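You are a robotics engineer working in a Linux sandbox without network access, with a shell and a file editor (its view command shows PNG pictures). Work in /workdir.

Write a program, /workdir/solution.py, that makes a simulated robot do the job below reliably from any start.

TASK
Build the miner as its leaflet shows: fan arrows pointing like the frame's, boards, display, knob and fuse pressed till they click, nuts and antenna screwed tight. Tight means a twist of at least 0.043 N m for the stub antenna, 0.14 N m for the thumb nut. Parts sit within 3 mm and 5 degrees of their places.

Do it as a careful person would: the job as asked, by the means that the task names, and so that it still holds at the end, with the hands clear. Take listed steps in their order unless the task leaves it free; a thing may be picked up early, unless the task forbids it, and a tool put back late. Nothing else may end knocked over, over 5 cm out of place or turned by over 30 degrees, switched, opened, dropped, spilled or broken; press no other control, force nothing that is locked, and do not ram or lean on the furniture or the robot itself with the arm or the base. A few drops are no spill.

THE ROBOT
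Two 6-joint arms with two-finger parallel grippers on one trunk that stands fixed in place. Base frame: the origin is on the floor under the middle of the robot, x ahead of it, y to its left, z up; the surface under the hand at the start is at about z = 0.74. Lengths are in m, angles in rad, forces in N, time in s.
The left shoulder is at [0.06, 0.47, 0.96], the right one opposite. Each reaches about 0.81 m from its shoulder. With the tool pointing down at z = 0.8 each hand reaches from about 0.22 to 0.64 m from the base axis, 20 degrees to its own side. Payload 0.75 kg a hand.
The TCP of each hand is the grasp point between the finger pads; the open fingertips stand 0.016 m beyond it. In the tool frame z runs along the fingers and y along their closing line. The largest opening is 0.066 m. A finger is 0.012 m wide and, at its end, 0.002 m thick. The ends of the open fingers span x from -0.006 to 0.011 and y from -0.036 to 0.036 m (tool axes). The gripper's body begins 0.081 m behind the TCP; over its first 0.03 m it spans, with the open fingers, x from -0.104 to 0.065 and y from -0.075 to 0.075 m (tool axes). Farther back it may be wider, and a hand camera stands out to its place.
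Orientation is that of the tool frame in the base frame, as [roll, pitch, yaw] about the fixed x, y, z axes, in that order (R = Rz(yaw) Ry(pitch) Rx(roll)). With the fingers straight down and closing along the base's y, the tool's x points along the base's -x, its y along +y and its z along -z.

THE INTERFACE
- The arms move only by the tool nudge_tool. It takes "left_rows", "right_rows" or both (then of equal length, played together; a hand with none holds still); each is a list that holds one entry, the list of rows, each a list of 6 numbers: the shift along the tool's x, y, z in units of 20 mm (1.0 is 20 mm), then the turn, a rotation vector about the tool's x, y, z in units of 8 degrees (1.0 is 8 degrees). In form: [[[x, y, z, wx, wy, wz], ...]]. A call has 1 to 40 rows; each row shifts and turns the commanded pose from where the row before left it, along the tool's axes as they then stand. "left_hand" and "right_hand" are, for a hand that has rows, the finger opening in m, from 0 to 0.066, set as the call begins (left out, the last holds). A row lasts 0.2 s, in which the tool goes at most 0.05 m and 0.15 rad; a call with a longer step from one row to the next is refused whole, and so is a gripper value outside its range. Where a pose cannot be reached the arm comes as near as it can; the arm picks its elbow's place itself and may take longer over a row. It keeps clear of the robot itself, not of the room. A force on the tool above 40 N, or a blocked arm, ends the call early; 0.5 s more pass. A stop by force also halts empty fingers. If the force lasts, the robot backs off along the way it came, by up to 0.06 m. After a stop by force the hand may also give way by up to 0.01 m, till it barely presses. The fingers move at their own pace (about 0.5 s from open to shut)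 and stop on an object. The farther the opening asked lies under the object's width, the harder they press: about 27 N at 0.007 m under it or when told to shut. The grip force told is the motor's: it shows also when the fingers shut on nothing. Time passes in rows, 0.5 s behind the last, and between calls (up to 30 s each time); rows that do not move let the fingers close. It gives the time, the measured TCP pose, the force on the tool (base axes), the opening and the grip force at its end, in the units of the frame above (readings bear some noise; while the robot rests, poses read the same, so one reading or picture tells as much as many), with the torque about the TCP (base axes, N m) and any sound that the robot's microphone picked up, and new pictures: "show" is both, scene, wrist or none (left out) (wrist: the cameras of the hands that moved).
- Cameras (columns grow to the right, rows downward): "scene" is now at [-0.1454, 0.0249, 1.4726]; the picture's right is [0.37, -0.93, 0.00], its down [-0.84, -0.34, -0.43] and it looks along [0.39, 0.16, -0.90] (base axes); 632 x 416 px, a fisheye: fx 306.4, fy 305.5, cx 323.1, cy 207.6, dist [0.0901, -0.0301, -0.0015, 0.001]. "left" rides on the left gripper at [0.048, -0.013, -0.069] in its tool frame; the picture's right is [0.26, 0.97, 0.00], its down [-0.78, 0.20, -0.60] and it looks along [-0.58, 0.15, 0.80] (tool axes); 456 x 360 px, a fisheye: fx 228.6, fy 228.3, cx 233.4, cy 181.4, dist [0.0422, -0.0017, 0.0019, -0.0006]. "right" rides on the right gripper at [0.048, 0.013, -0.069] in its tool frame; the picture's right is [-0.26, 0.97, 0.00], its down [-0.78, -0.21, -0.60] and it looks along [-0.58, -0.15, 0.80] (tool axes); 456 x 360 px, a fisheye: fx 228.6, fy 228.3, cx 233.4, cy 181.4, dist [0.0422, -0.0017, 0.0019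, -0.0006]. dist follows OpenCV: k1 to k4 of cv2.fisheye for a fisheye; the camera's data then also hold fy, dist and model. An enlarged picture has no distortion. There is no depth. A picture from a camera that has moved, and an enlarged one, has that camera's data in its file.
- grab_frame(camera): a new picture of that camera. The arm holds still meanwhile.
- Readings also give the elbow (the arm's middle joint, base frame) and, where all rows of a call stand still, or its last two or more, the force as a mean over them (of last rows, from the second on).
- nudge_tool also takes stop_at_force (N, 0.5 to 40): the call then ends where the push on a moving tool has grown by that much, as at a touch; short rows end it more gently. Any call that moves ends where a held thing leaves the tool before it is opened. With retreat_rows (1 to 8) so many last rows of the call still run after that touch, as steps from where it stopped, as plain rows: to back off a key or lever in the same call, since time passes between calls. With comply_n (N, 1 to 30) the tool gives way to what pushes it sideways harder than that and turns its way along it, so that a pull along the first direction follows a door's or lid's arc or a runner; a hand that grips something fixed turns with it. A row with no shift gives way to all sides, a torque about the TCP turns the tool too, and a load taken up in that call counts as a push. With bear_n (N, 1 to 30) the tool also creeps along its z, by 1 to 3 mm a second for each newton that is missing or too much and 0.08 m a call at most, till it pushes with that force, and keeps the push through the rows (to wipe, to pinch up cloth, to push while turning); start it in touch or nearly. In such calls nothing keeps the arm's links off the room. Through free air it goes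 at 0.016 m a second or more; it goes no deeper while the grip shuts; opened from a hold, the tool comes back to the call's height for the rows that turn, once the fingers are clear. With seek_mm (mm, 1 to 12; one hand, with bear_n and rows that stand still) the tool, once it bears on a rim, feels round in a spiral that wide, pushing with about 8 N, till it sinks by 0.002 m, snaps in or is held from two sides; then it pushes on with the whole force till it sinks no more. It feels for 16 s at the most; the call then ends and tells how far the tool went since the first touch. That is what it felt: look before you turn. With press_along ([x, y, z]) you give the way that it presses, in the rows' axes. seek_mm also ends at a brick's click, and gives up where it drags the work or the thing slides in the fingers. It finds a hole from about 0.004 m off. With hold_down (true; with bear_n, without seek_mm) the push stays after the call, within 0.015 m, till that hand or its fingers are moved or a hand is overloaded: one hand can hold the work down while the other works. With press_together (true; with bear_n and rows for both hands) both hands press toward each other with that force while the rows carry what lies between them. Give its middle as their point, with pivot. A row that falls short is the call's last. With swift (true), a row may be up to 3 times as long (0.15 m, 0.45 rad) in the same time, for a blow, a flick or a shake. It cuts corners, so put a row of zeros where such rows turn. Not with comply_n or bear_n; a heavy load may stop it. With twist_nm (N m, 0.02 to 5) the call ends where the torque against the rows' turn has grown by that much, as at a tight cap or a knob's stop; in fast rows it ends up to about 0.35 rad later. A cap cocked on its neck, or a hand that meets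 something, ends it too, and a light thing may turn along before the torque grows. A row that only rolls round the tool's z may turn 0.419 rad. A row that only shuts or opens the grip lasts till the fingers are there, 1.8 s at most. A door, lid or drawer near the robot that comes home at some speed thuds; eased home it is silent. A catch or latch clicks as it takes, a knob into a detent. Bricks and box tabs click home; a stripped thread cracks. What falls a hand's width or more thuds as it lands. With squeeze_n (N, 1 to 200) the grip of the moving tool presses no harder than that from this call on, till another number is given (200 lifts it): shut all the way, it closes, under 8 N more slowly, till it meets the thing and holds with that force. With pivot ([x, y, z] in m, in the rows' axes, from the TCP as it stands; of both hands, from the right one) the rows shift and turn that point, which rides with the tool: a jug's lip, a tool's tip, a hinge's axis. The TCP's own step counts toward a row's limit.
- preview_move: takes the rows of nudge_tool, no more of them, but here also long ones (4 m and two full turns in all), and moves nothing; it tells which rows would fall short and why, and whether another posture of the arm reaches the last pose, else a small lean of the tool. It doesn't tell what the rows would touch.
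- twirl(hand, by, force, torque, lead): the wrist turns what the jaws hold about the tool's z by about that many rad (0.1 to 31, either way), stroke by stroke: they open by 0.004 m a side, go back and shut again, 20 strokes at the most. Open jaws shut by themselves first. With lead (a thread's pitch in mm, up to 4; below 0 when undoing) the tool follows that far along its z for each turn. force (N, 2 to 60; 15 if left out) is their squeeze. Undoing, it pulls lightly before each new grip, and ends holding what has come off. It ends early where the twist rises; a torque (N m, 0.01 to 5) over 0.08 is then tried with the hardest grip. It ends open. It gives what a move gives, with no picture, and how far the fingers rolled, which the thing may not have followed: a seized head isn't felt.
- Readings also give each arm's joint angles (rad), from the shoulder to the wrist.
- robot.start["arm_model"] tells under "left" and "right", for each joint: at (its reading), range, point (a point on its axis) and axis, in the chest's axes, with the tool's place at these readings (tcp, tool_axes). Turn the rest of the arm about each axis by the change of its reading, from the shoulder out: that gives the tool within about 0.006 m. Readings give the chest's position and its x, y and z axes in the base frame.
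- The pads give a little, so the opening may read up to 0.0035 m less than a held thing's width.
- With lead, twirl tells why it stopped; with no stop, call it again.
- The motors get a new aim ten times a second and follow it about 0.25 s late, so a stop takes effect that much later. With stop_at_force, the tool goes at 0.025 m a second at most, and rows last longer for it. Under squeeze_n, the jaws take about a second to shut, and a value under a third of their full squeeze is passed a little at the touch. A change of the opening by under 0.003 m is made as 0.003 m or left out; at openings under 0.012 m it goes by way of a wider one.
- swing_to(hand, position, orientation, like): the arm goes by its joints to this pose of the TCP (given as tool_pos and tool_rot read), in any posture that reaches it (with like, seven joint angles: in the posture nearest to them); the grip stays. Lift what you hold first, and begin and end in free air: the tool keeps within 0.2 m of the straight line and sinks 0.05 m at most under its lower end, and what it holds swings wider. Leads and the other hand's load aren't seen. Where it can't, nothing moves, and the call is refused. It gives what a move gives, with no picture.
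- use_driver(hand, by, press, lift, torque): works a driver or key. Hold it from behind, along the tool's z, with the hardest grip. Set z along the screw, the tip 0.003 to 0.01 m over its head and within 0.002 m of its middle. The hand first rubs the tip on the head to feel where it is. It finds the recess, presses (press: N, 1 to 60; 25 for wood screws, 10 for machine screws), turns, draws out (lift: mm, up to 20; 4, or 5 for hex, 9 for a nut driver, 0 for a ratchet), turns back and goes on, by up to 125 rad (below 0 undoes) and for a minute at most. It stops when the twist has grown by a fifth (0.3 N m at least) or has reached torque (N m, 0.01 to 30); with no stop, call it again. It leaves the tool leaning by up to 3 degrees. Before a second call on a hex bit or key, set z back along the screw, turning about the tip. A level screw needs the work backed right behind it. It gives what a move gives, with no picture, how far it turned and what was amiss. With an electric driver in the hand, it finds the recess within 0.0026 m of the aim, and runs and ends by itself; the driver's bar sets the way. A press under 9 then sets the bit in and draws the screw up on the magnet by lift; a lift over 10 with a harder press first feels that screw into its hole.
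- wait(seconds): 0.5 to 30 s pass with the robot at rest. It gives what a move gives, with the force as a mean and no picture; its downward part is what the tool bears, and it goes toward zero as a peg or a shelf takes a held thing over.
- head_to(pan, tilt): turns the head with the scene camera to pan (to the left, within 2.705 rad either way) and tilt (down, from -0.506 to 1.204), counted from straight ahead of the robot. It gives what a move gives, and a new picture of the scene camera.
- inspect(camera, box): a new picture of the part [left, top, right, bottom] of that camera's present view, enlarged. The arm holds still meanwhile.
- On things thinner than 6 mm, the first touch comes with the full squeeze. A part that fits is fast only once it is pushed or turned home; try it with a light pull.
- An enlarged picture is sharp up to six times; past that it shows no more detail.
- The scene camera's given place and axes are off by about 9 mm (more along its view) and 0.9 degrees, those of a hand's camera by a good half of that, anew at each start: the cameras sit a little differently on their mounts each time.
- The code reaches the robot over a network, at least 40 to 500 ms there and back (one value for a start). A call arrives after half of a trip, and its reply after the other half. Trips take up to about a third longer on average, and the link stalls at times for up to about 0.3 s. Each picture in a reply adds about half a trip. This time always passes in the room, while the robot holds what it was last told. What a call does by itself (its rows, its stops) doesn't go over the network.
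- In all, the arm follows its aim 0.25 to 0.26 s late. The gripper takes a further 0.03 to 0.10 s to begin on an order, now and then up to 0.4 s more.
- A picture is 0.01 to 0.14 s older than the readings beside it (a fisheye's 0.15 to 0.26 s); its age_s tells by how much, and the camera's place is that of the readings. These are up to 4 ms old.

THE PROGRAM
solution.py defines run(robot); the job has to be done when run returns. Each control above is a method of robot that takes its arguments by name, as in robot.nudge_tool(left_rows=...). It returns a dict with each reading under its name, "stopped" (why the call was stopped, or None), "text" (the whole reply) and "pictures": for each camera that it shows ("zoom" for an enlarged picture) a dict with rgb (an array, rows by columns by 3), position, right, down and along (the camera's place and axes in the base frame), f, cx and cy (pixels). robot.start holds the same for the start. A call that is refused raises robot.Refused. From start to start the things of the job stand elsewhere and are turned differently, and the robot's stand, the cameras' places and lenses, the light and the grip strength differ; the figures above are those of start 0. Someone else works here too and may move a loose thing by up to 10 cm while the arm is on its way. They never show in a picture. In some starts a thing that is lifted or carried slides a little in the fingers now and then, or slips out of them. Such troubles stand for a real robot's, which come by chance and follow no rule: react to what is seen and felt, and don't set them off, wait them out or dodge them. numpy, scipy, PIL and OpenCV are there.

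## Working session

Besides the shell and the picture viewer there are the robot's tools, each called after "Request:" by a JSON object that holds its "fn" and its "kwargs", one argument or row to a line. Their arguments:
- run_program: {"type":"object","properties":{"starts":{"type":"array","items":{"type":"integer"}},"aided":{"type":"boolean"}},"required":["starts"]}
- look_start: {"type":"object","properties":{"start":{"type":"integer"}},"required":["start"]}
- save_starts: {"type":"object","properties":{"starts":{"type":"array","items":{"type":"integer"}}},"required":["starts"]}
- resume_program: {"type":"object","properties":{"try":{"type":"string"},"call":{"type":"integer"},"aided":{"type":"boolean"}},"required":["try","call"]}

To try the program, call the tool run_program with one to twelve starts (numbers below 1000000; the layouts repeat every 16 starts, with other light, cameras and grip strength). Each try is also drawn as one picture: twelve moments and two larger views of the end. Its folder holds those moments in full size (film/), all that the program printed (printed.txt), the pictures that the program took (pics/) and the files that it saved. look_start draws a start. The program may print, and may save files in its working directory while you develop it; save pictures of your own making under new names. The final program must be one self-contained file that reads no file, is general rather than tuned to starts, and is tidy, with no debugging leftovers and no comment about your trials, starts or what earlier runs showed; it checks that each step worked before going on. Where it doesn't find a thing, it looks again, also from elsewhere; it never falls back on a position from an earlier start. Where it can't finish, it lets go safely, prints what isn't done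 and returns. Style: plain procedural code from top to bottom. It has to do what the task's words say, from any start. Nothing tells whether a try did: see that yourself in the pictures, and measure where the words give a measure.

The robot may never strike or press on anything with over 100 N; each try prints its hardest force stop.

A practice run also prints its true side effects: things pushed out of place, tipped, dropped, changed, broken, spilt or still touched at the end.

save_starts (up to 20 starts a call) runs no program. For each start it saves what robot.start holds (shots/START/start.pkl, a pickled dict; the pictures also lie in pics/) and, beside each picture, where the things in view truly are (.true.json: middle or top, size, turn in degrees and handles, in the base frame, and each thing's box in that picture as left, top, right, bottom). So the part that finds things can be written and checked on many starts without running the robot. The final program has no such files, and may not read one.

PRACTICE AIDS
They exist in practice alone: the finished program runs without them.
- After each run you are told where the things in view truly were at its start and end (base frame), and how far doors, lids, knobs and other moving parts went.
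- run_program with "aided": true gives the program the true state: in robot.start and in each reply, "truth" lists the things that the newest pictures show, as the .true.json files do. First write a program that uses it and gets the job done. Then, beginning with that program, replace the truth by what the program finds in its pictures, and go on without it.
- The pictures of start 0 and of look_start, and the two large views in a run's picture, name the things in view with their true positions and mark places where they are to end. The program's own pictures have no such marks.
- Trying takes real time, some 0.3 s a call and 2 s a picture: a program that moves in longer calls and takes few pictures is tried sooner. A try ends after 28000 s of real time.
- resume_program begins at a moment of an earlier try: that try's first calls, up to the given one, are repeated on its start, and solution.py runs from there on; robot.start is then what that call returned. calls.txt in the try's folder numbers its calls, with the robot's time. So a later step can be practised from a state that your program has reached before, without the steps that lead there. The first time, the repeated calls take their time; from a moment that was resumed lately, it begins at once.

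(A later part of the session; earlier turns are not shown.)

View /workdir/runs/067_start52/film.png

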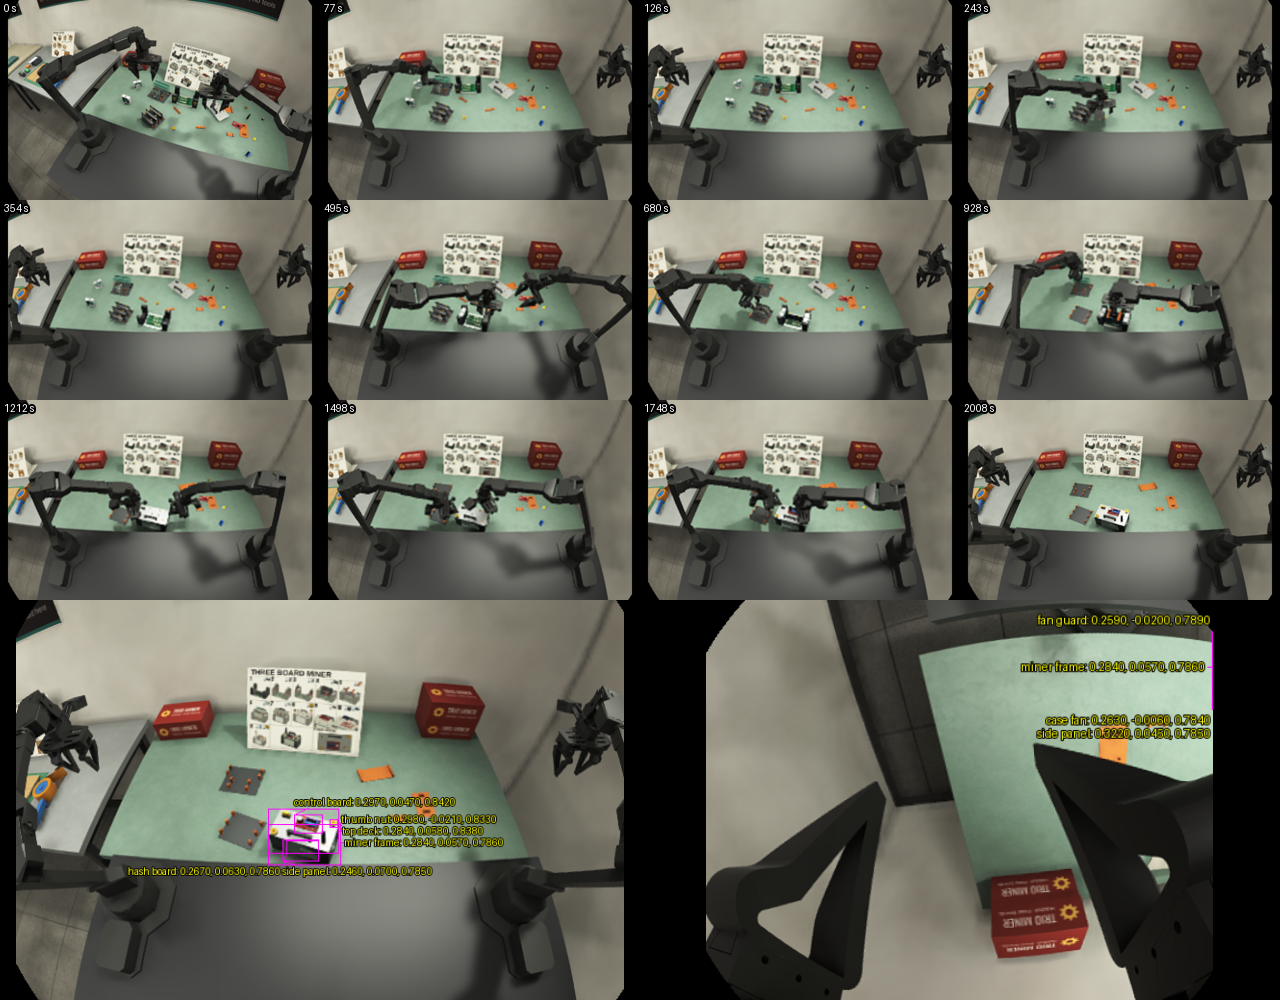

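```bash
cd /workdir; for s in 55 56; do echo == $s; grep -B22 -A6 'TROUBLE the hash board has slipped' runs/067_start$s/log.txt | grep -v 'seen\|arrive' | cut -c1-200; done; echo; grep -B12 -A8 'does not sit right' runs/067_start53/log.txt | grep -v 'seen\|arrive' | cut -c1-200;  grep -B12 -A3 'missed the bus' runs/067_start53/log.txt | cut -c1-200
```

```text
== 55
[ 474]   poke [ 0. -0.  0.] (np.float64(0.6179880149202013), np.float64(32.661675134963986)) [ 1.4 -0.2  1. ]
[ 478]     locate 0 [-0.04  0.23 -0.12  0.09 -0.09 -0.04] r:0.53/600/w1.0 s:0.58/388/w1.0 l:0.68/575/w1.0
[ 478]     locate 1 [ 0.18  0.23  0.1  -0.03  0.03 -0.03] r:0.60/403/w1.0 s:0.60/476/w1.0 l:0.60/458/w1.0
[ 478]   grip change [ 0.21  0.1  -0.12 -0.06 -0.11 -0.04] on seat [-0.63  0.03 32.48 -0.02 -0.11  0.11]
[ 478]   poked 0.6518159369554977 -3.8296348660612054
[ 480]   lower 32.5 -> 10.6 [-0.24 -0.52 10.58  0.08 -0.    0.13] [0.7 0.4 0.3]
[ 481]   lower 10.6 -> 0.9 [-0.25 -0.61  0.95  0.07  0.02  0.2 ] [-0.1  0.2  3.5]
[ 481]   press 10 [ 0.19 -0.01 -0.31 -0.15 -0.07  0.05] [ 0.8  1.  15. ] False
[ 482]   call 347 nudge_tool None heard: snap
[ 482]   press 16 [ 0.4   0.59 -1.29  0.16 -0.05 -0.  ] [ 0.   1.  19.4] True
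[ 486]     locate 0 [ 0.33 -0.44  0.42 -0.11 -0.44  0.28] r:0.62/526/w0.9 s:0.68/562/w1.0 l:0.65/600/w1.0
[ 486]     locate 1 [-0.14 -0.14  0.27 -0.02  0.02  0.04] r:0.61/468/w1.0 s:0.59/461/w1.0 l:0.60/478/w1.0
[ 487]   FITTED hash board [-0.15 -0.54  0.26 -0.45  0.    0.23] 0.68
[ 487] checkpoint 0353_hashboard call 353
[ 487] PLAN hash board left grasp 0 cost 0.0 [0.33 0.22] None
[ 491]     locate 0 [-0.61  0.51 -0.12  0.    0.24  0.31] l:0.68/600/w1.0
[ 491]     locate 0 [-0.05  0.01 -0.02  0.02  0.07 -0.01] l:0.68/600/w1.0
[ 493]     descend 0 0.0 1.0
[ 493]   gripped hash board 0.7 of 1.7 33.2 [ 1.    0.11 -0.04 -0.18 -0.12 -0.07]
[ 494]   call 362 nudge_tool stopped in row 7 (left hand): the held thing left the tool; the commanded pose is now the measured one 
[ 494] TROUBLE the hash board has slipped from the left hand
[ 494] checkpoint 0362_trouble call 362
[ 506]   group board rack [-1.06  0.91  0.02 -0.02 -0.    0.56] 0.5837300844434243
[ 506]   group panel rack [-0.83 -0.03  0.89 -0.36 -0.55  0.52] 0.6825226269484057
[ 506]   group frame [ 0.27 -0.33  0.06  0.02  0.15  0.12] 0.6618019668756371
[ 507]   survey lacking ['deck cradle'] scenery 4 strange 1 blind 47
[ 509]   watch [-0.22  0.22  0.95] 0.21999999999977998 2.6747431104566157
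== 56
[ 444]   poke [ 0. -0.  0.] (np.float64(1.7479243233090584), np.float64(31.875481420260144)) [-0.1  0.3  0.7]
[ 447]     locate 0 [ 0.72 -0.61 -0.07 -0.71 -0.73 -0.33] r:0.59/600/w0.9 s:0.48/335/w1.0 l:0.59/600/w0.9
[ 447]     locate 1 [-1.39  0.39  0.05  0.03 -0.01 -0.23] r:0.67/464/w1.0 s:0.57/415/w1.0 l:0.69/490/w1.0
[ 448]   grip change [ 0.74 -0.58 -0.06 -0.68 -0.76 -0.33] on seat [ 0.4  -0.68 31.71 -0.2  -0.44 -0.07]
[ 448]   poked 0.7916959305802492 -4.296198769848317
[ 448]   lower 31.7 -> 9.2 [-0.46 -0.37  9.24  0.14 -0.24 -0.15] [-0.8  0.   0.9]
[ 449]   lower 9.2 -> 1.0 [-0.3  -0.31  1.03  0.33 -0.08 -0.13] [0.3 0.8 4. ]
[ 450]   press 10 [ 0.3   0.1  -0.4  -0.11  0.01 -0.04] [-1.5  0.  15. ] False
[ 450]   call 332 nudge_tool None heard: snap
[ 450]   press 16 [ 0.3   0.39 -1.2  -0.    0.   -0.  ] [ 0.2 -0.1 23.6] True
[ 454]     locate 0 [-0.12  0.11  0.26  0.28  0.06 -0.2 ] r:0.62/600/w0.8 s:0.53/401/w0.9 l:0.58/600/w0.9
[ 454]     locate 1 [-0.18 -0.2   0.31 -0.02  0.01 -0.01] r:0.65/407/w1.0 s:0.57/418/w1.0 l:0.69/600/w1.0
[ 455]   FITTED hash board [ 0.04  0.3   0.    0.33  0.05 -0.2 ] 0.62
[ 455] checkpoint 0338_hashboard call 338
[ 455] PLAN hash board left grasp 0 cost 0.0 [0.3  0.16] None
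[ 460]     locate 0 [-0.34  1.1  -0.43  0.12  0.16 -0.16] l:0.69/600/w1.0
[ 460]     locate 0 [-0.03  0.01 -0.03  0.02  0.04 -0.01] l:0.69/600/w1.0
[ 461]     descend 0 0.4 1.3
[ 461]   gripped hash board 0.6 of 1.7 32.9 [ 0.91 -0.86 -0.38  0.23  0.19 -0.01]
[ 464]   call 348 nudge_tool stopped in row 5 (left hand): the held thing left the tool; the commanded pose is now the measured one 
[ 464] TROUBLE the hash board has slipped from the left hand
[ 464] checkpoint 0348_trouble call 348
[ 474]   group board rack [-1.04  0.88  0.06  0.01 -0.06  0.08] 0.5791774759011932
[ 475]   group panel rack [-4.65 -0.47  0.23  0.01 -0.2   0.5 ] 0.6614738311962993
[ 475]   group frame [ 0.01  0.3   0.24  0.13 -0.03 -0.02] 0.6900208152344006
[ 476]   survey lacking [] scenery 3 strange 0 blind 63
[ 478] PLAN hash board left grasp 0 cost 0.0 [0.34 0.16] None

[ 413]     locate 0 [-0.49  0.47 -0.1   0.15  0.04  0.08] r:0.65/429/w0.9 s:0.00/0/w1.0 l:0.90/227/w0.9
[ 413]     locate 1 [-0.12  0.21  0.04  0.02  0.07  0.02] r:0.53/241/w1.0 s:0.73/440/w1.0 l:0.68/600/w1.0
[ 413]   grip change [-0.6   0.33 -0.1   0.14  0.08  0.08] on seat [-0.43 -0.28 64.6  -0.01  0.12  0.05]
[ 413]   poked 0.5333518833666158 -5.326823926277015
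[ 414]   lower 60.6 -> 37.4 [ 0.08  0.27 37.4   0.39  0.   -0.1 ] [ 0.1 -1.6  0.7]
[ 414]   lower 37.4 -> 14.6 [ 0.39 -0.2  14.59  0.22 -0.27 -0.16] [ 0.4 -0.5  1. ]
[ 415]   lower 14.6 -> -1.4 [ 0.52 -0.51 -1.39  0.26 -0.32  0.13] [ 0.9 -0.2  0.2]
[ 419]     locate 0 [0.04 2.23 1.26 0.57 0.77 0.47] r:0.62/306/w0.5 s:0.00/0/w1.0 l:0.85/289/w0.4
[ 419]     locate 1 [ 1.35  1.95 -0.34 -0.05  0.17  0.16] r:0.58/275/w0.9 s:0.74/431/w1.0 l:0.62/600/w1.0
[ 419]     locate 0 [ 1.65 -3.23  1.18 -2.58 -0.77 -0.06] r:0.92/284/w0.1 s:0.00/0/w1.0 l:0.93/375/w0.5
[ 419]     locate 1 [-0.19  0.08 -0.17  0.   -0.04 -0.02] r:0.62/265/w0.9 s:0.76/427/w1.0 l:0.61/600/w0.9
[ 419]   FITTED fan guard [ 1.1  -2.81  2.87 -1.86 -0.55  0.26] 0.93
[ 419] TROUBLE the fan guard does not sit right
[ 419] checkpoint 0258_trouble call 258
[ 431]   group board rack [-0.84 -0.33  0.11 -0.01  0.08  0.08] 0.5972578019702599
[ 431]   group panel rack [-3.17  1.33  0.35 -0.03 -0.32  0.73] 0.6600884725270124
[ 431]   group frame [ 0.02  0.76  0.09 -0.03 -0.    0.18] 0.7139741753658425
[ 433]   survey lacking [] scenery 3 strange 0 blind 66
[ 434] PLAN fan guard right grasp 0 cost 0.4 [ 0.26 -0.08] None
[ 437]     locate 0 [-3.08 -0.05 -0.32 -2.22  1.99 -1.83] r:0.50/454/w1.0
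[ 437]     locate 0 [-0.3   0.09  0.21  0.05  0.23 -0.02] r:0.51/451/w1.0
[ 714]   group board rack [-2.78  0.87  0.09  0.06  0.04  1.14] 0.7305825426291276
[ 714]   group panel rack [-3.18  1.28  0.36 -0.04 -0.31  0.73] 0.6618409207573892
[ 714]   group frame [ 0.1  -0.15  0.43  0.    0.05  0.06] 0.6677876557650025
[ 715]   survey lacking [] scenery 3 strange 0 blind 60
[ 721] PLAN bus bar right grasp 17 cost 18.3 [ 0.72 -0.37] [ 0.55 -0.42]
[ 725]     locate 0 [-0.36  0.38  0.21  0.32 -0.23 -0.21] r:0.75/600/w1.0
[ 725]     locate 0 [ 0.02  0.02  0.03  0.19 -0.14 -0.  ] r:0.75/600/w1.0
[ 726]     arrive 0 0.6 2.5
[ 727]     arrive 1 -0.0 0.5
[ 727]     descend 0 2.0 1.1
[ 728]     descend 1 0.5 0.9
[ 728]   gripped bus bar 0.0 of 60 24.5 [ 0.35 -0.89 -0.28  0.05  0.19 -0.06]
[ 729] TROUBLE the fingers missed the bus bar
[ 729] checkpoint 0529_trouble call 529
[ 739]   group board rack [-2.78  0.87  0.08  0.05  0.03  1.13] 0.7333694515816704
[ 739]   group panel rack [-3.2   1.28  0.33 -0.05 -0.28  0.74] 0.6672510056415151
```

```bash
cd /workdir; grep -h FITTED runs/067_start52/log.txt | cut -c1-100; echo; grep -B14 -A12 'TROUBLE the deck' runs/067_start54/log.txt | grep -v 'seen\|arrive' | cut -c1-220; echo; grep -m1 -B6 -A10 'TROUBLE the display' runs/067_start58/log.txt | cut -c1-200
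```

```text
[ 345]   FITTED fan [ 0.58  0.67  0.12  0.7  -0.16  0.56] 0.82
[ 376]   FITTED fan [ 0.19  0.09  0.51  0.22 -0.53  0.5 ] 0.87
[ 398]   FITTED fan guard [-0.11 -1.04  0.63 -0.87  0.01 -0.16] 0.9
[ 428]   FITTED fan guard [ 0.72 -0.49  1.27  0.13 -0.2   0.06] 0.91
[ 460]   FITTED hash board [-0.09  0.66  0.53  0.65 -0.04 -0.08] 0.65
[ 496]   FITTED hash board [-0.21  0.31  0.34  0.33  0.06  0.2 ] 0.7
[ 533]   FITTED hash board [ 0.34  1.85  0.22  1.56 -0.29  0.09] 0.65
[ 564]   FITTED bus bar [ 0.57  0.55  0.2  -0.65 -0.19 -0.08] 0.85
[ 593]   FITTED bus bar [0.47 0.62 0.34 2.67 0.02 0.23] 0.78
[ 627]   FITTED side panel [ 0.34 -0.57  0.19 -0.21 -0.12  0.11] 0.94
[ 662]   FITTED side panel [-0.19  0.35  0.21  0.19 -0.2   0.18] 0.89
[ 692]   FITTED deck [0.48 0.68 0.   0.11 0.14 0.08] 0.79
[ 866]   FITTED thumb nut [ 0.94  0.33 -0.13  0.15 -0.19 -2.56] 0.8
[1046]   FITTED thumb nut [-0.25 -0.65  0.04  0.07  0.42  4.12] 0.73
[1077]   FITTED control board [ 0.28  0.14  0.21  0.12 -0.08  0.04] 0.76
[1106]   FITTED display [-0.44  0.28  0.49  0.63 -0.44  0.58] 0.73
[1140]   FITTED knob [ 0.07 -0.05 -0.29 -0.27 -0.07 -0.15] 0.76
[1266]   FITTED antenna [ 0.05  0.18  0.48  0.12 -0.2   1.86] 0.83
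[1410]   FITTED fuse [-0.21  0.24  0.55  0.26  0.4   0.3 ] 0.69

[1009]     turned 38.1 0.03 18.5 [0.4 2.2 8.6]
[1010]     turned 38.5 0.05 18.5 [1.5 1.8 5.3]
[1011]     turned 39.0 0.14 18.5 [-0.3  0.3 -0.7]
[1012]     turned 39.4 0.32 18.5 [2.1 5.5 1.7]
[1014]     locate 0 [-0.13  0.51  0.16  0.01  0.02 -0.01] r:0.63/485/w1.0
[1014]     nut off home [-11.26   1.41   0.16]
[1017]     turned 39.9 0.16 18.7 [ 0.1 -0.9  1.2]
[1018]     turned 40.3 0.25 18.7 [0.5 0.5 3.6]
[1019]     turned 40.8 0.27 18.7 [-0.1 -0.8  4.2]
[1022]     locate 0 [-10.36   2.22  -0.11   0.3   -0.27  -0.55] l:0.80/157/w1.0 s:0.68/36/w1.0 r:0.68/335/w1.0
[1022]     locate 1 [-0.57 -0.16  0.    0.   -0.    0.1 ] l:0.21/556/w1.0 s:0.13/600/w1.0 r:0.12/401/w1.0
[1023]     locate 0 [-0.26 -0.04 -0.3  -0.07 -0.06 -0.07] l:0.81/154/w1.0 s:0.62/75/w1.0 r:0.68/335/w1.0
[1023]     locate 1 [ 0.41  0.1  -0.   -0.    0.   -0.06] l:0.20/521/w1.0 s:0.05/600/w1.0 r:0.07/281/w1.0
[1023] TROUBLE the deck is not where it was
[1023] checkpoint 0832_trouble call 832
[1032]   group board rack [-0.15  0.2   0.11 -0.07 -0.05  0.71] 0.6867016458396558
[1032]   group panel rack [-1.89  0.16  0.24 -0.11  0.11  1.21] 0.7126123256631272
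[1032]   group frame [-25.32  -4.06   0.4    0.17  -0.06 -10.61] 0.7784674939951535
[1033]   survey lacking [] scenery 3 strange 0 blind 33
[1034] PLAN control board right grasp 7 cost 0.0 [ 0.55 -0.3 ] None
[1036]     locate 0 [-0.5  -0.31 -0.1   0.04 -0.16 -0.36] r:0.79/600/w1.0
[1037]     locate 0 [ 0.01  0.01 -0.02  0.02 -0.09 -0.01] r:0.78/600/w1.0
[1038]     descend 0 0.1 2.9

[1075]    seen display [ 608.48 -280.9   738.05] -87 21 [0.75 0.67 0.85 1.   0.94]
[1075]   survey lacking [] scenery 4 strange 1 blind 37
[1075] PLAN display right grasp 1 cost 0.6 [ 0.61 -0.28] None
[1078]     locate 0 [-0.83  2.24 -0.39  0.1   0.07  0.73] r:0.41/600/w1.0
[1078]     locate 0 [-0.04  0.03 -0.14  0.09  0.06  0.02] r:0.41/600/w1.0
[1079]    seen display [ 607.84 -278.58  738.05] -86 21 [0.54 0.56 0.52 1.   0.97]
[1079] TROUBLE the display is not where it was
[1079] checkpoint 0879_trouble call 879
[1088]   group board rack [-2.3  -0.7   0.13 -0.02  0.1   1.45] 0.7208572875376673
[1088]   group panel rack [-3.6   0.11  0.34 -0.09  0.21  1.3 ] 0.6771256759088395
[1088]   group frame [ 0.83  0.83  0.06  0.22  0.1  -0.02] 0.6698693955278735
[1090]    seen display [ 608.87 -278.96  738.05] -86 21 [0.5  0.55 0.45 1.   0.94]
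[1090]   survey lacking ['display'] scenery 4 strange 1 blind 37
[1090]   watch [-0.2  -0.34  0.92] 0.21999999999977993 2.722556374660329
[1093]    seen display [ 608.34 -280.74  738.06] -86 21 [0.74 0.66 0.84 1.   0.94]
[1093]   survey lacking [] scenery 4 strange 1 blind 37
[1094] PLAN display right grasp 1 cost 0.6 [ 0.61 -0.28] None
```

```bash
cd /workdir; cat src/30_models.py; cat src/50_kin.py
```

```text
# ---------------------------------------------------------------- the things' shapes and colours

MAT, WHITE, CREAM, SILVER, STEEL = (105, 125, 100), (235, 228, 215), (235, 220, 185), (215, 205, 195), (170, 162, 152)
GREY, BLACK, FINGER, DARK = (85, 80, 78), (48, 45, 46), (22, 20, 18), (14, 12, 12)
GOLD, YELLOW, ORANGE, COPPER, RED = (215, 160, 50), (225, 175, 15), (195, 95, 35), (205, 105, 45), (160, 40, 35)
GREEN, TEAL, GLASS, BLUE, NAVY = (45, 115, 60), (45, 150, 130), (110, 175, 155), (25, 65, 150), (28, 38, 58)
SEA, BRASS, PLATE = (10, 45, 85), (175, 145, 65), (140, 128, 122)
BOTH = (1, -1)


def finger_solids(opening):
    solids = []
    for s in BOTH:
        def ring(z, x0, x1, wide=None):
            inner = opening / 2 - 0.16 + (16 - z) * 0.106
            outer = opening / 2 + (wide or 0.94 + (16 - z) * 0.437)
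            return [(x0, s * inner, z), (x1, s * inner, z), (x1, s * outer, z), (x0, s * outer, z)]

        solids += [solid(FINGER, [ring(14.8, -1.1, 9.0), ring(-4.15, -8.2, 12.9)]),
                   solid(FINGER, [ring(-4.15, -8.2, 2.6), ring(-36, -20.2, -12.4), ring(-58, -28.4, -20.6, 26.7)]),
                   solid(FINGER, [ring(-4.15, 2.6, 12.9), ring(-37.9, 9.4, 19.9)]),
                   solid(FINGER, [ring(-37.9, 9.4, 19.9), ring(-48.6, 16.2, 28.2, 26.7), ring(-64, 22.2, 28.2, 26.7)]),
                   box(FINGER, -18.7, 20.4, s * (opening / 2 + 7.9), s * (opening / 2 + 26.7), -79.7, -58.4),
                   box(FINGER, -18.7, 26.2, s * (opening / 2 + 7.9), s * (opening / 2 + 26.7), -65.2, -58.4)]
    return solids


@lru_cache(None)
def hand_model(side, opening):
    return model(finger_solids(opening) + [
        box(FINGER, -22, 22, -75, 75, -112, -81), box(FINGER, -32, 32, -32, 32, -225, -112),
        box(FINGER, -108, -22, -28, 28, -165, -100), box(FINGER, 50, 66, -side * 26, side * 2, -112, -72)])


def frame_model():
    solids = [box(SILVER, -85, 85, -45, 45, 3.2, 6.2), prism(GREEN, rounded(46, 34, 2), 6.2, 7.55)]
    for y in (-22, 0, 22):
        solids += socket(CREAM, -14, y, 7.55, 15, (22.1, 3.8), (19.45, 1.1), 0.75)
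        solids.append(box(BLACK, 14, 30, y - 4, y + 4, 7.55, 15))
    for a in BOTH:
        solids.append(box(BLACK, a * 53.1, a * 85, -30.5, 30.5, 6.2, 14))
        solids += arrow(YELLOW, a * 69, 0, 14, 16.3, 1.65, 8.25, 4.2)
        for y in (-22, 0, 22):
            solids.append(box(BLACK, a * 52.1, a * 56, y - 4, y + 4, 6.2, 53.9, 1.1))
            solids += [box(BLACK, a * 47.6, a * 53.1, y + b * 1.15, y + b * 4.35, 6.2, 53.9, 1.1) for b in BOTH]
        for b in BOTH:
            for x0, x1, y0, y1 in ((82.25, 85, 27.1, 45), (78.1, 83.3, 33, 45), (77, 79.15, 27.1, 45), (60.4, 78.1, 30.5, 45),
                                   (55, 61.5, 30.5, 37.6), (53.1, 56.1, 27.1, 37.6), (53.1, 61.5, 41.4, 45)):
                solids.append(box(BLACK, a * x0, a * x1, b * y0, b * y1, 6.2, 84, 0.85))
            solids += arrow(YELLOW, a * 69, 57.9, b * 45, 22.4, 2.3, 11.3, 5.8, "xzy")
        solids.append(lathe(SILVER, a * 70, a * 38, [(84, 2.5), (90.8, 2.5), (92.45, 1.55)]))
    return model(solids)


FRAME = frame_model()


def fan_model():
    solids = [prism(WHITE, [(u, v + 30) for u, v in rounded(30, 30, 3)], -10, 10, "yzx")] + arrow(GREY, 0, 0, 60, 16, 1.6, 8, 4)
    for s in BOTH:
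        solids.append(lathe(GREY, 0, 30, [(s * 10 - 0.03, 28), (s * 10 + 0.03, 28)], "yzx", 36))
        solids += [spot(GREY, a * 25, 30 + b * 25, s * 10, 1.8, "yzx") for a in BOTH for b in BOTH]
    return model(solids)


FAN = fan_model()
GUARD = model([box(SILVER, -32.5, 32.5, -1.25, 1.25, 0, 69)])
PANEL = model([box(GLASS, -60, 60, -1.5, 1.5, 0, 76.9, clear=True), box(TEAL, -52, 52, -1.6, 1.6, 70, 77)])


def board_model():
    solids = [box(NAVY, -51.5, 51.5, -0.85, 0.85, 7, 63.4), box(NAVY, -33, 5, -0.85, 0.85, 0, 7),
              box(SILVER, -44.25, 44.25, -10.9, -0.85, 10, 47.6)]
    for a in BOTH:
        solids += [box(GOLD, a * 25, a * 35, -3.5, 3.5, 56.6, 64.3), lathe(GOLD, a * 30, 0, [(64.3, 1.9), (70.1, 1.9), (72, 0.75)])]
        solids += [box(DARK, a * x - 4, a * x + 4, 0.85, 1.8, z - 4, z + 4) for x in (11, 33) for z in (17.1, 37.4)]
    return model(solids)


BOARD = board_model()
BAR = model([prism(COPPER, rounded(30, 6, 1.5), 0, 8)] + [spot(DARK, x, 0, 8, 2.4) for x in (-22, 0, 22)])
BOARD_HOLES = ((-28, 16), (6, 16), (-28, -16), (28, -16))


def fuse_socket(colour, x, y, z0, z1):
    return socket(colour, x, y, z0, z1, (11.6, 4.6), (8.1, 1.1), 0.6)


def display_socket(colour, post_colour, x, y, z0, z1, posts):
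    return (socket(colour, x, y, z0, z1, (8.2, 3), (6.5, 1.25), 0.85)
            + [lathe(post_colour, x + u, y + v, [(z0, 2), (z1, 2)]) for u, v in posts])


def deck_model():
    solids = [prism(SILVER, rounded(85, 45, 3), 0, 2), box(BLACK, -33.8, 33.8, 26.2, 33.8, 20, 27.9, 0.75),
              lathe(GOLD, -64, 24, [(2, 4.9), (5, 4.9)]), lathe(GOLD, -64, 24, [(5, 2.9), (9.3, 2.9), (10.3, 1.9)])]
    for a in BOTH:
        solids += [spot(DARK, a * 70, a * 38, 2, 2.8), box(BLACK, a * 25, a * 32, 26.2, 33.8, 2, 20)]
    for x, y in BOARD_HOLES:
        solids += [lathe(GOLD, x - 6, y - 16, [(2, 3), (8, 3)]), lathe(GOLD, x - 6, y - 16, [(8, 1.4), (11.3, 1.4), (12.5, 0.4)])]
    return model(solids + fuse_socket(BLACK, 59, -22, 2, 12))


DECK = deck_model()
NUT = model([lathe(GOLD, 0, 0, [(0, 5), (4, 5)]), lathe(GOLD, 0, 0, [(4, 9.9), (13, 9.9)], n=24), spot(DARK, 0, 0, 13, 2.75)])
CONTROL = model([prism(RED, rounded(32, 20, 2), 0, 1.6), box(STEEL, 14, 26, -4, 8, 1.6, 7),
                 lathe(STEEL, 20, 2, [(7, 2.9), (15.7, 2.9), (17.1, 1.85)])]
                + [spot(GREY, x, y, 1.6, 1.7) for x, y in BOARD_HOLES]
                + display_socket(BLACK, WHITE, -10, 6, 1.6, 8.6, ((-14, -13), (14, -13))))
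DISPLAY = model([box(GOLD, -6.1, 6.1, 5.4, 6.6, 0, 6), box(SEA, -18, 18, -10, 10, 6, 7.2),
                 box(BLUE, -17, 17, -9, 9, 7.2, 12), box(DARK, -15, 15, -7.7, 3.1, 11.97, 12.03)])
KNOB = model([lathe(BLACK, 0, 0, [(0, 7.9), (13.3, 7.9)], n=24), lathe(SILVER, 0, 0, [(13.3, 6.5), (13.6, 6.5)], n=24)])
ANTENNA = model([lathe(BRASS, 0, 0, [(0, 6.4), (8, 6.4)], n=16),
                 lathe(BLACK, 0, 0, [(8, 6.3), (26, 6.3), (53.7, 4.3), (56, 2.9)], n=16)])
FUSE = model([box(YELLOW, -9.55, 9.55, -2.5, 2.5, 6.4, 18.7)] + [box(SILVER, a * 2.15, a * 7.5, -0.4, 0.4, 0, 6.4) for a in BOTH])


def rack_model(length, width, height, slots):
    """A plate with two slotted posts for each (place, half length, half thickness) of `slots`."""
    solids = [box(PLATE, -length, length, -width, width, 0, 4)]
    for y, reach, half in slots:
        for a in BOTH:
            solids.append(box(ORANGE, a * reach, a * (reach + 3.1), y - half - 3, y + half + 3, 4, height))
            solids += [box(ORANGE, a * (reach - 4.2), a * reach, y + b * half, y + b * (half + 3), 4, height) for b in BOTH]
    return model(solids)


PANEL_RACK = rack_model(68, 58, 24, [(-42, 33.4, 1.6), (-14, 33.4, 1.6), (14, 60.9, 1.8), (42, 60.9, 1.8)])
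BOARD_RACK = rack_model(59.4, 52, 28, [(y, 52.3, 1.2) for y in (-36, 0, 36)])
HOLDER = model([box(ORANGE, -30, 30, -50, 50, 0, 3)] + fuse_socket(ORANGE, 0, 30, 3, 12)
               + display_socket(ORANGE, ORANGE, 0, -34, 3, 11.3, ((-12, 13), (12, 13))))


def cradle_model(length, width):
    walls = [box(ORANGE, a * (length - 6), a * length, -width, width, 0, 12) for a in BOTH]
    return model(walls + [box(ORANGE, 6 - length, length - 6, -width, width, 0, 2)])


DECK_CRADLE, CONTROL_CRADLE = cradle_model(60, 28), cradle_model(22, 11)

# ---------------------------------------------------------------- the arms' geometry

SHOULDER = np.array([0.06, 0.47, 0.96])
UPPER_ARM = np.array([0.05955, 0.0, 0.3])
FOREARM, HAND = 0.3, 0.2
LOWEST_JOINTS = np.array([-1.9, -1.0, 0.42, -1.6, 0.25, -2.98])
HIGHEST_JOINTS = np.array([1.9, 1.19, 2.7, 1.6, 2.14, 2.98])
SAG = np.array([2.4, 1.7]) * DEG
PLAY = np.array([0.2, 0.7, 0.27, 0.2, 0.15, 0.25]) * DEG
LEAST_STROKE = np.array([0.45, 0.8, 0.6, 0.5, 0.5, 0.5]) * DEG
STROKE = 2.7
STIFFNESS = np.array([80, 215, 230, 60, 85, 20])
MOST_BIAS = np.r_[4 * MM, 4 * MM, 9 * MM, [1.5 * DEG] * 3]
FINGERTIPS = at(4, 0, 14.8)


def shoulder(side):
    return SHOULDER * (1, side, 1)


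def linkage(side, q):
    """Elbow, wrist and tool pose for joint angles; `side` is 1 on the left and -1 on the right."""
    q = np.moveaxis(q, -1, 0)
    upper = rz(-side * q[0]) @ ry(q[1])
    fore = upper @ ry(q[2] - np.pi / 2)
    elbow = shoulder(side) + upper @ UPPER_ARM
    wrist = elbow + FOREARM * fore[..., 0]
    R = fore @ rx(-side * q[3]) @ ry(q[4]) @ rx(-side * q[5]) @ ry(np.pi / 2)
    return elbow, wrist, pose(wrist + HAND * R[..., 2], R)


def tool_at(side, q):
    return linkage(side, q)[2]


def joints_for(side, T):
    """The joint angles for tool poses; the arm is stretched out toward those that lie too far."""
    d = T[..., :3, 3] - HAND * T[..., :3, 2] - shoulder(side)
    upper, crook = norm(UPPER_ARM), np.arctan2(UPPER_ARM[0], UPPER_ARM[2])
    span = np.clip(norm(d), 0.05, upper + FOREARM - 1e-6)
    q0 = -side * np.arctan2(d[..., 1], d[..., 0])
    q1 = (np.arctan2(norm(d[..., :2]), d[..., 2]) - crook
          - np.arccos((upper ** 2 + span ** 2 - FOREARM ** 2) / (2 * upper * span)))
    q2 = np.pi + crook - np.arccos((upper ** 2 + FOREARM ** 2 - span ** 2) / (2 * upper * FOREARM))
    M = flipped(rz(-side * q0) @ ry(q1 + q2 - np.pi / 2)) @ T[..., :3, :3] @ ry(-np.pi / 2)
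    return np.stack([q0, q1, q2, -side * np.arctan2(M[..., 1, 0], -M[..., 2, 0]), np.arccos(np.clip(M[..., 0, 0], -1, 1)),
                     -side * np.arctan2(M[..., 0, 1], M[..., 0, 2])], axis=-1)


def true_tool(arm, q):
    """Where the tool really is when the joints read q."""
    return arm.base @ tool_at(arm.side, q + arm.offsets)


def posture(arm, T):
    """What the joints have to read for the tool to really be at T."""
    return joints_for(arm.side, inv(arm.base) @ T) - arm.offsets


def leeway(arm, q):
    """How far a posture is from the nearest limit, in radians; below zero it is out of reach."""
    both = np.minimum(q, q + arm.offsets), np.maximum(q, q + arm.offsets)
    return np.minimum(both[0] - LOWEST_JOINTS, HIGHEST_JOINTS - both[1]).min(-1)


def sag(side, q):
    """How far shoulder and elbow hang below their command."""
    elbow, wrist, T = linkage(side, q)
    load, hang = (wrist + T[..., :3, 3]) / 2, np.zeros(np.shape(q))
    hang[..., 1] = SAG[0] * norm((load - shoulder(side))[..., :2])
    hang[..., 2] = SAG[1] * norm((load - elbow)[..., :2])
    return hang


def pointing_down(yaw, lean=0.0):
    """The tool's axes with its x toward `yaw` and its fingers leaning toward its x."""
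    return rz(yaw) @ rx(np.pi) @ ry(lean)
```

```bash
cd /workdir; for s in 52 54 58; do echo == $s; grep -E 'hold down|NO HELPER|off home|FITTED (thumb|antenna)' runs/067_start$s/log.txt | cut -c1-110 | awk '/off home/{printf "%s|", substr($0,index($0,"home")+5); next}{print ""; print}' | tr -s ' '; done; grep -A32 -m2 'hold down' runs/067_start54/log.txt | tail -24 | grep -v locate | cut -c1-120; grep 'turned' runs/067_start5[24]/log.txt | awk '$4>15 && $4<26 && $6<14 {print $4,$5,$6}' | tr '\n' '|'
```

```text
== 52

[ 737] hold down [-76. -11.99 4.5 ] [-0.09 0.49 -0.87] 8.624552814533642 120
[-1.15 6.92 3.81]|[-2.01 7.34 3.29]|[-3.67 7.47 2.54]|[-4.11 7.56 1.71]|[-4.41 7.94 1.18]|[-4.52 7.79 0.4 ]|[-5.88 8.16 0.22]|[-5.27 8.64 -0.15]|[-5.53 9. -0.21]|
[ 866] FITTED thumb nut [ 0.94 0.33 -0.13 0.15 -0.19 -2.56] 0.8

[ 905] hold down [76. 12. 4.5] [ 0.09 -0.49 -0.87] 10.910587719987866 120
[ 0.48 -0.83 3.88]|[-2.1 -1.3 3.16]|[-3.7 -1.7 2.51]|[-4.42 -1.68 1.83]|[-4.82 -1.74 1.11]|[-5.04 -1.75 0.41]|[-4.86 -1.96 0.17]|[-4.79 -2.19 -0.2 ]|[-4.97 -2.14 -0.28]|
[1046] FITTED thumb nut [-0.25 -0.65 0.04 0.07 0.42 4.12] 0.73

[1176] hold down [ 76. -36. 4.5] [ 0.09 -0.49 -0.87] 9.846175504433646 80
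[-0.55 0.1 2.75]|[-1.05 0.86 2.05]|[-1.33 1.24 1.18]|[-1.63 0.69 0.76]|[-1.32 0.33 0.71]|
[1266] FITTED antenna [ 0.05 0.18 0.48 0.12 -0.2 1.86] 0.83
== 54

[ 758] hold down [76.01 12. 4.5 ] [ 0.47 -0.17 -0.87] 10.85448201970518 80
[-1.84 -2.31 3.93]|[-0.71 -1.95 3.26]|[ 0.04 -1.8 2.53]|[ 0.48 -1.78 1.96]|[ 0.64 -1.78 1.24]|[ 0.24 -1.88 0.5 ]|[ 0.67 -1.59 0.31]|[ 1.3 -2.03 0.11]|[-0.48 -2.88 -0.12]|
[ 894] FITTED thumb nut [ 0.05 0.52 -0.15 0.34 0.1 0.51] 0.77

[ 931] NO HELPER
[-2.98 0.34 4.13]|[-4.58 2.86 3.49]|[-6.52 1.88 2.84]|[-7.75 2.27 2.08]|[-8.18 2.93 1.36]|[-9.72 1.97 0.74]|[-9.78 2.63 0.67]|[-11.2 1.11 0.26]|[-11.26 1.41 0.16]|
[1175] hold down [ 75.99 -35.99 4.5 ] [-0.09 -0.49 -0.87] 9.74144051830719 80
[-0.46 0.13 2.61]|[ 0.12 -0.05 1.63]|[-0.02 -0.02 0.81]|[ 0.28 -0.41 0.74]|[ 0.4 -0.91 0.46]|
[1265] FITTED antenna [ 0.06 -0.14 0.71 0.11 -0.09 -0.06] 0.79
== 58

[ 708] hold down [76. 11.99 4.5 ] [ 0.47 -0.17 -0.87] 10.635915010448693 80
[-1.34 -0.19 3.87]|[-0.56 -0.06 3.18]|[-2.15 -0.81 2.45]|[-1.03 -0.81 1.87]|[ 0.17 -0.04 1.2 ]|[-2.91 -1.71 0.46]|[-4.25 -1.09 0.2 ]|[-4.21 -2.48 -0.15]|[-4.68 -2.85 -0.3 ]|
[ 837] FITTED thumb nut [-0.27 0.36 -0.22 0.14 -0.02 3.77] 0.81

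[ 903] hold down [-76.01 -12. 4.5 ] [-0.09 0.49 -0.87] 10.65072619170626 120
[-2.67 2.97 3.98]|[-3.27 3.05 3.37]|[-3.64 2.8 2.63]|[-3.89 2.7 2.04]|[-4.08 2.66 1.3 ]|[-4.29 2.59 0.64]|[-4.65 2.02 0.31]|[-4.83 2.71 0.09]|[-5.09 2.54 -0.08]|
[1029] FITTED thumb nut [-0.66 0.75 0. 0.09 -0.18 -0.69] 0.71
[1222]     nut off home [-0.02 -0.02  0.81]
[1228]     arrive 0 0.5 0.3
[1231]     turned 16.4 0.01 11.5 [-1.  -3.   3.2]
[1233]     turned 16.9 0.01 11.5 [-0.6 -1.6  0.6]
[1234]     turned 17.3 -0.01 11.5 [-1.7 -1.2  0.8]
[1236]     turned 17.8 0.04 11.5 [-0.5 -1.8  4.6]
[1237]     turned 18.2 0.06 11.5 [0.7 0.5 5.9]
[1239]     turned 18.7 0.08 11.5 [0.9 1.4 0.2]
[1241]     nut off home [ 0.28 -0.41  0.74]
[1247]     turned 19.1 0.21 11.5 [-0.2 -0.6  0.6]
[1248]     turned 19.6 0.22 11.299999999999999 [-0.9 -3.1  2.1]
[1250]     turned 20.0 0.19 11.5 [-0.9 -0.3  2. ]
[1252]     nut off home [ 0.4  -0.91  0.46]
[1257]     turned 20.5 0.19 11.5 [-0.4 -1.   0.1]
[1259]     turned 20.9 0.25 11.5 [-0.2 -2.1  0.1]
[1260]     turned 21.4 0.17 11.5 [-0.7 -1.7  2.1]
[1265]   FITTED antenna [ 0.06 -0.14  0.71  0.11 -0.09 -0.06] 0.79
[1265] checkpoint 1030_antenna call 1030
[1273] PLAN fuse right grasp 30 cost 8.9 [ 0.38 -0.29] None
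```

```bash
cd /workdir; cat dev/sh.py; ls runs/067_start58 | grep -E '^o1[0-9][0-9]' | tail -32 | head -12 | tr '\n' ' '; ls runs/067_start53 | grep -E '^o' | tail -14 | tr '\n' ' '
```

```text
"""sh.py RUN patterns cols height: montage of a run's overlays (kept under 1600 px wide)"""
import sys,glob,cv2,numpy as np
run=sorted(glob.glob(f'/workdir/runs/{sys.argv[1]}*'))[-1] if not sys.argv[1].startswith('/') else sys.argv[1]
fs=[f for p in sys.argv[2].split(',') for f in sorted(glob.glob(f'{run}/{p}*.jpg')+glob.glob(f'{run}/{p}*.png'))]
h=int(sys.argv[3]); rows=[[]]
for f in fs:
    im=cv2.imread(f); im=cv2.resize(im,(int(im.shape[1]*h/im.shape[0]),h),interpolation=cv2.INTER_AREA); cv2.putText(im,f.split('/')[-1][:-4],(3,14),0,0.45,(0,255,255),1)
    if sum(i.shape[1] for i in rows[-1])+im.shape[1]>1600 and rows[-1]: rows.append([])
    rows[-1].append(im)
rows=[np.hstack(r) for r in rows]; w=max(r.shape[1] for r in rows)
cv2.imwrite('/workdir/dev/m.jpg',np.vstack([np.pad(r,((0,0),(0,w-r.shape[1]),(0,0))) for r in rows]))
o141_c833.jpg o142_c846.jpg o143_c855.jpg o144_c863.jpg o145_survey.jpg o146_survey.jpg o147_c878.jpg o148_c878.jpg o149_survey.jpg o150_survey.jpg o151_c896.jpg o152_c896.jpg o096_c472.jpg o097_c491.jpg o098_c491.jpg o099_c499.jpg o100_c505.jpg o101_survey.jpg o102_c518.jpg o103_c518.jpg o104_survey.jpg o105_survey.jpg o106_survey.jpg o107_survey.jpg o108_survey.jpg o109_survey.jpg 
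```

```bash
cd /workdir; python3 dev/sh.py 067_start58 'o148,o146' 400; cp dev/m.jpg dev/m1.jpg; python3 dev/sh.py 067_start53 'o103,o101' 400; python3 -c "
import cv2,numpy as np
a,b=cv2.imread('dev/m1.jpg'),cv2.imread('dev/m.jpg'); w=max(a.shape[1],b.shape[1])
cv2.imwrite('dev/m.jpg',np.vstack([np.pad(r,((0,0),(0,w-r.shape[1]),(0,0))) for r in (a,b)]))"
```

```text
(no output)
```

View /workdir/dev/m.jpg

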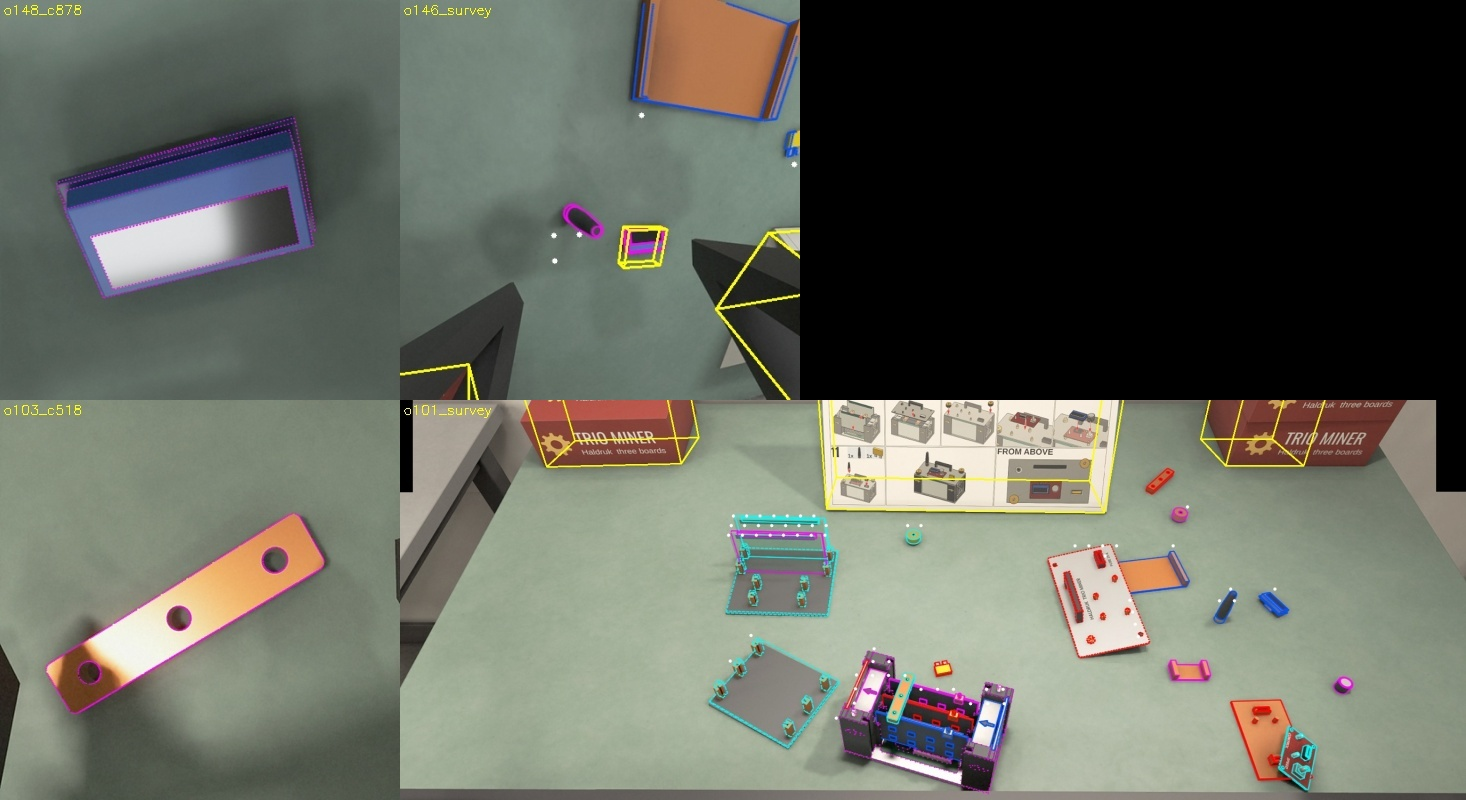

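```bash
cd /workdir; for d in runs/06[457]_*; do echo "$(basename $d): $(grep -E 'gripped hash|slipped' $d/log.txt | sed -E 's/.*gripped hash board ([0-9.]+) of 1.7 ([0-9.]+).*/\1@\2/; s/.*slipped.*/SLIP/' | tr '\n' ' ') | lifts before: $(grep -E 'gripped|slipped' $d/log.txt | awk '/slipped/{print NR-1; exit}') total $(grep -c gripped $d/log.txt)"; done; for d in runs/06[457]_*; do echo "$(basename $d): $(grep -E 'gripped|grip change' $d/log.txt | awk '/gripped/{n=$4; if($3!="gripped")n=$3; f=1; next} f{f=0; s=$0; sub(/.*grip change \[/,"",s); sub(/\].*/,"",s); split(s,a," "); d=sqrt(a[1]^2+a[3]^2); if(d>2.5||a[5]^2>9) printf "%s %.1fmm/%.0fdeg; ", n, d, a[5]}')"; done; grep -E '^ *(35[0-9]|36[0-2])' runs/067_start55/calls.txt | cut -c1-150
```

```text
064_start40: 0.7@30.8 0.7@31.2 0.7@31.1  | lifts before:  total 8
064_start44: 0.7@33.1 0.7@32.8 0.7@32.8  | lifts before:  total 15
064_start46: 0.8@27.9 0.8@27.9 0.8@27.8  | lifts before:  total 14
064_start47: 0.8@27.0 0.8@26.7 0.8@27.4 SLIP  | lifts before: 8 total 8
065_start48: 0.8@22.5 0.8@21.4 0.8@22.0  | lifts before:  total 17
065_start49: 0.7@26.0 0.7@25.6 0.7@26.5  | lifts before:  total 19
065_start50:  | lifts before:  total 4
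065_start51: 0.8@32.4  | lifts before:  total 2
067_start52: 0.6@30.5 0.6@29.7 0.9@29.9  | lifts before:  total 22
067_start53: 0.6@32.7 0.6@33.1 0.6@33.4  | lifts before:  total 12
067_start54: 0.7@33.5 0.7@33.1 0.7@33.2 0.7@33.1  | lifts before:  total 22
067_start55: 0.7@33.2 0.7@32.6 0.7@33.2 SLIP  | lifts before: 9 total 10
067_start56: 0.6@33.3 0.6@32.9 SLIP 0.6@33.2  | lifts before: 7 total 9
067_start58: 0.7@32.3 0.7@31.9 0.7@32.2  | lifts before:  total 17
064_start40: 
064_start44: 
064_start46: fan 3.1mm/-0deg; hash 3.0mm/-1deg; 
064_start47: fan 3.3mm/2deg; fan 5.9mm/1deg; 
065_start48: 
065_start49: thumb 2.9mm/-2deg; 
065_start50: 
065_start51: 
067_start52: fan 4.1mm/2deg; side 4.1mm/-0deg; deck 3.8mm/-0deg; fuse 2.6mm/-0deg; 
067_start53: fan 4.2mm/1deg; hash 3.9mm/-0deg; bus 2.6mm/0deg; 
067_start54: fan 5.5mm/-4deg; hash 6.0mm/3deg; side 2.9mm/-0deg; deck 5.5mm/-1deg; 
067_start55: 
067_start56: fan 3.3mm/0deg; 
067_start58: thumb 3.2mm/-0deg; 
350 790.2 s nudge_tool
351 790.4 s inspect
352 790.8 s inspect
353 791.2 s inspect
354 802.0 s nudge_tool
355 806.5 s nudge_tool
356 806.7 s inspect
357 808.4 s nudge_tool
358 809.4 s swing_to
359 810.3 s swing_to
360 811.4 s swing_to
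361 813.1 s nudge_tool
362 815.0 s nudge_tool
```

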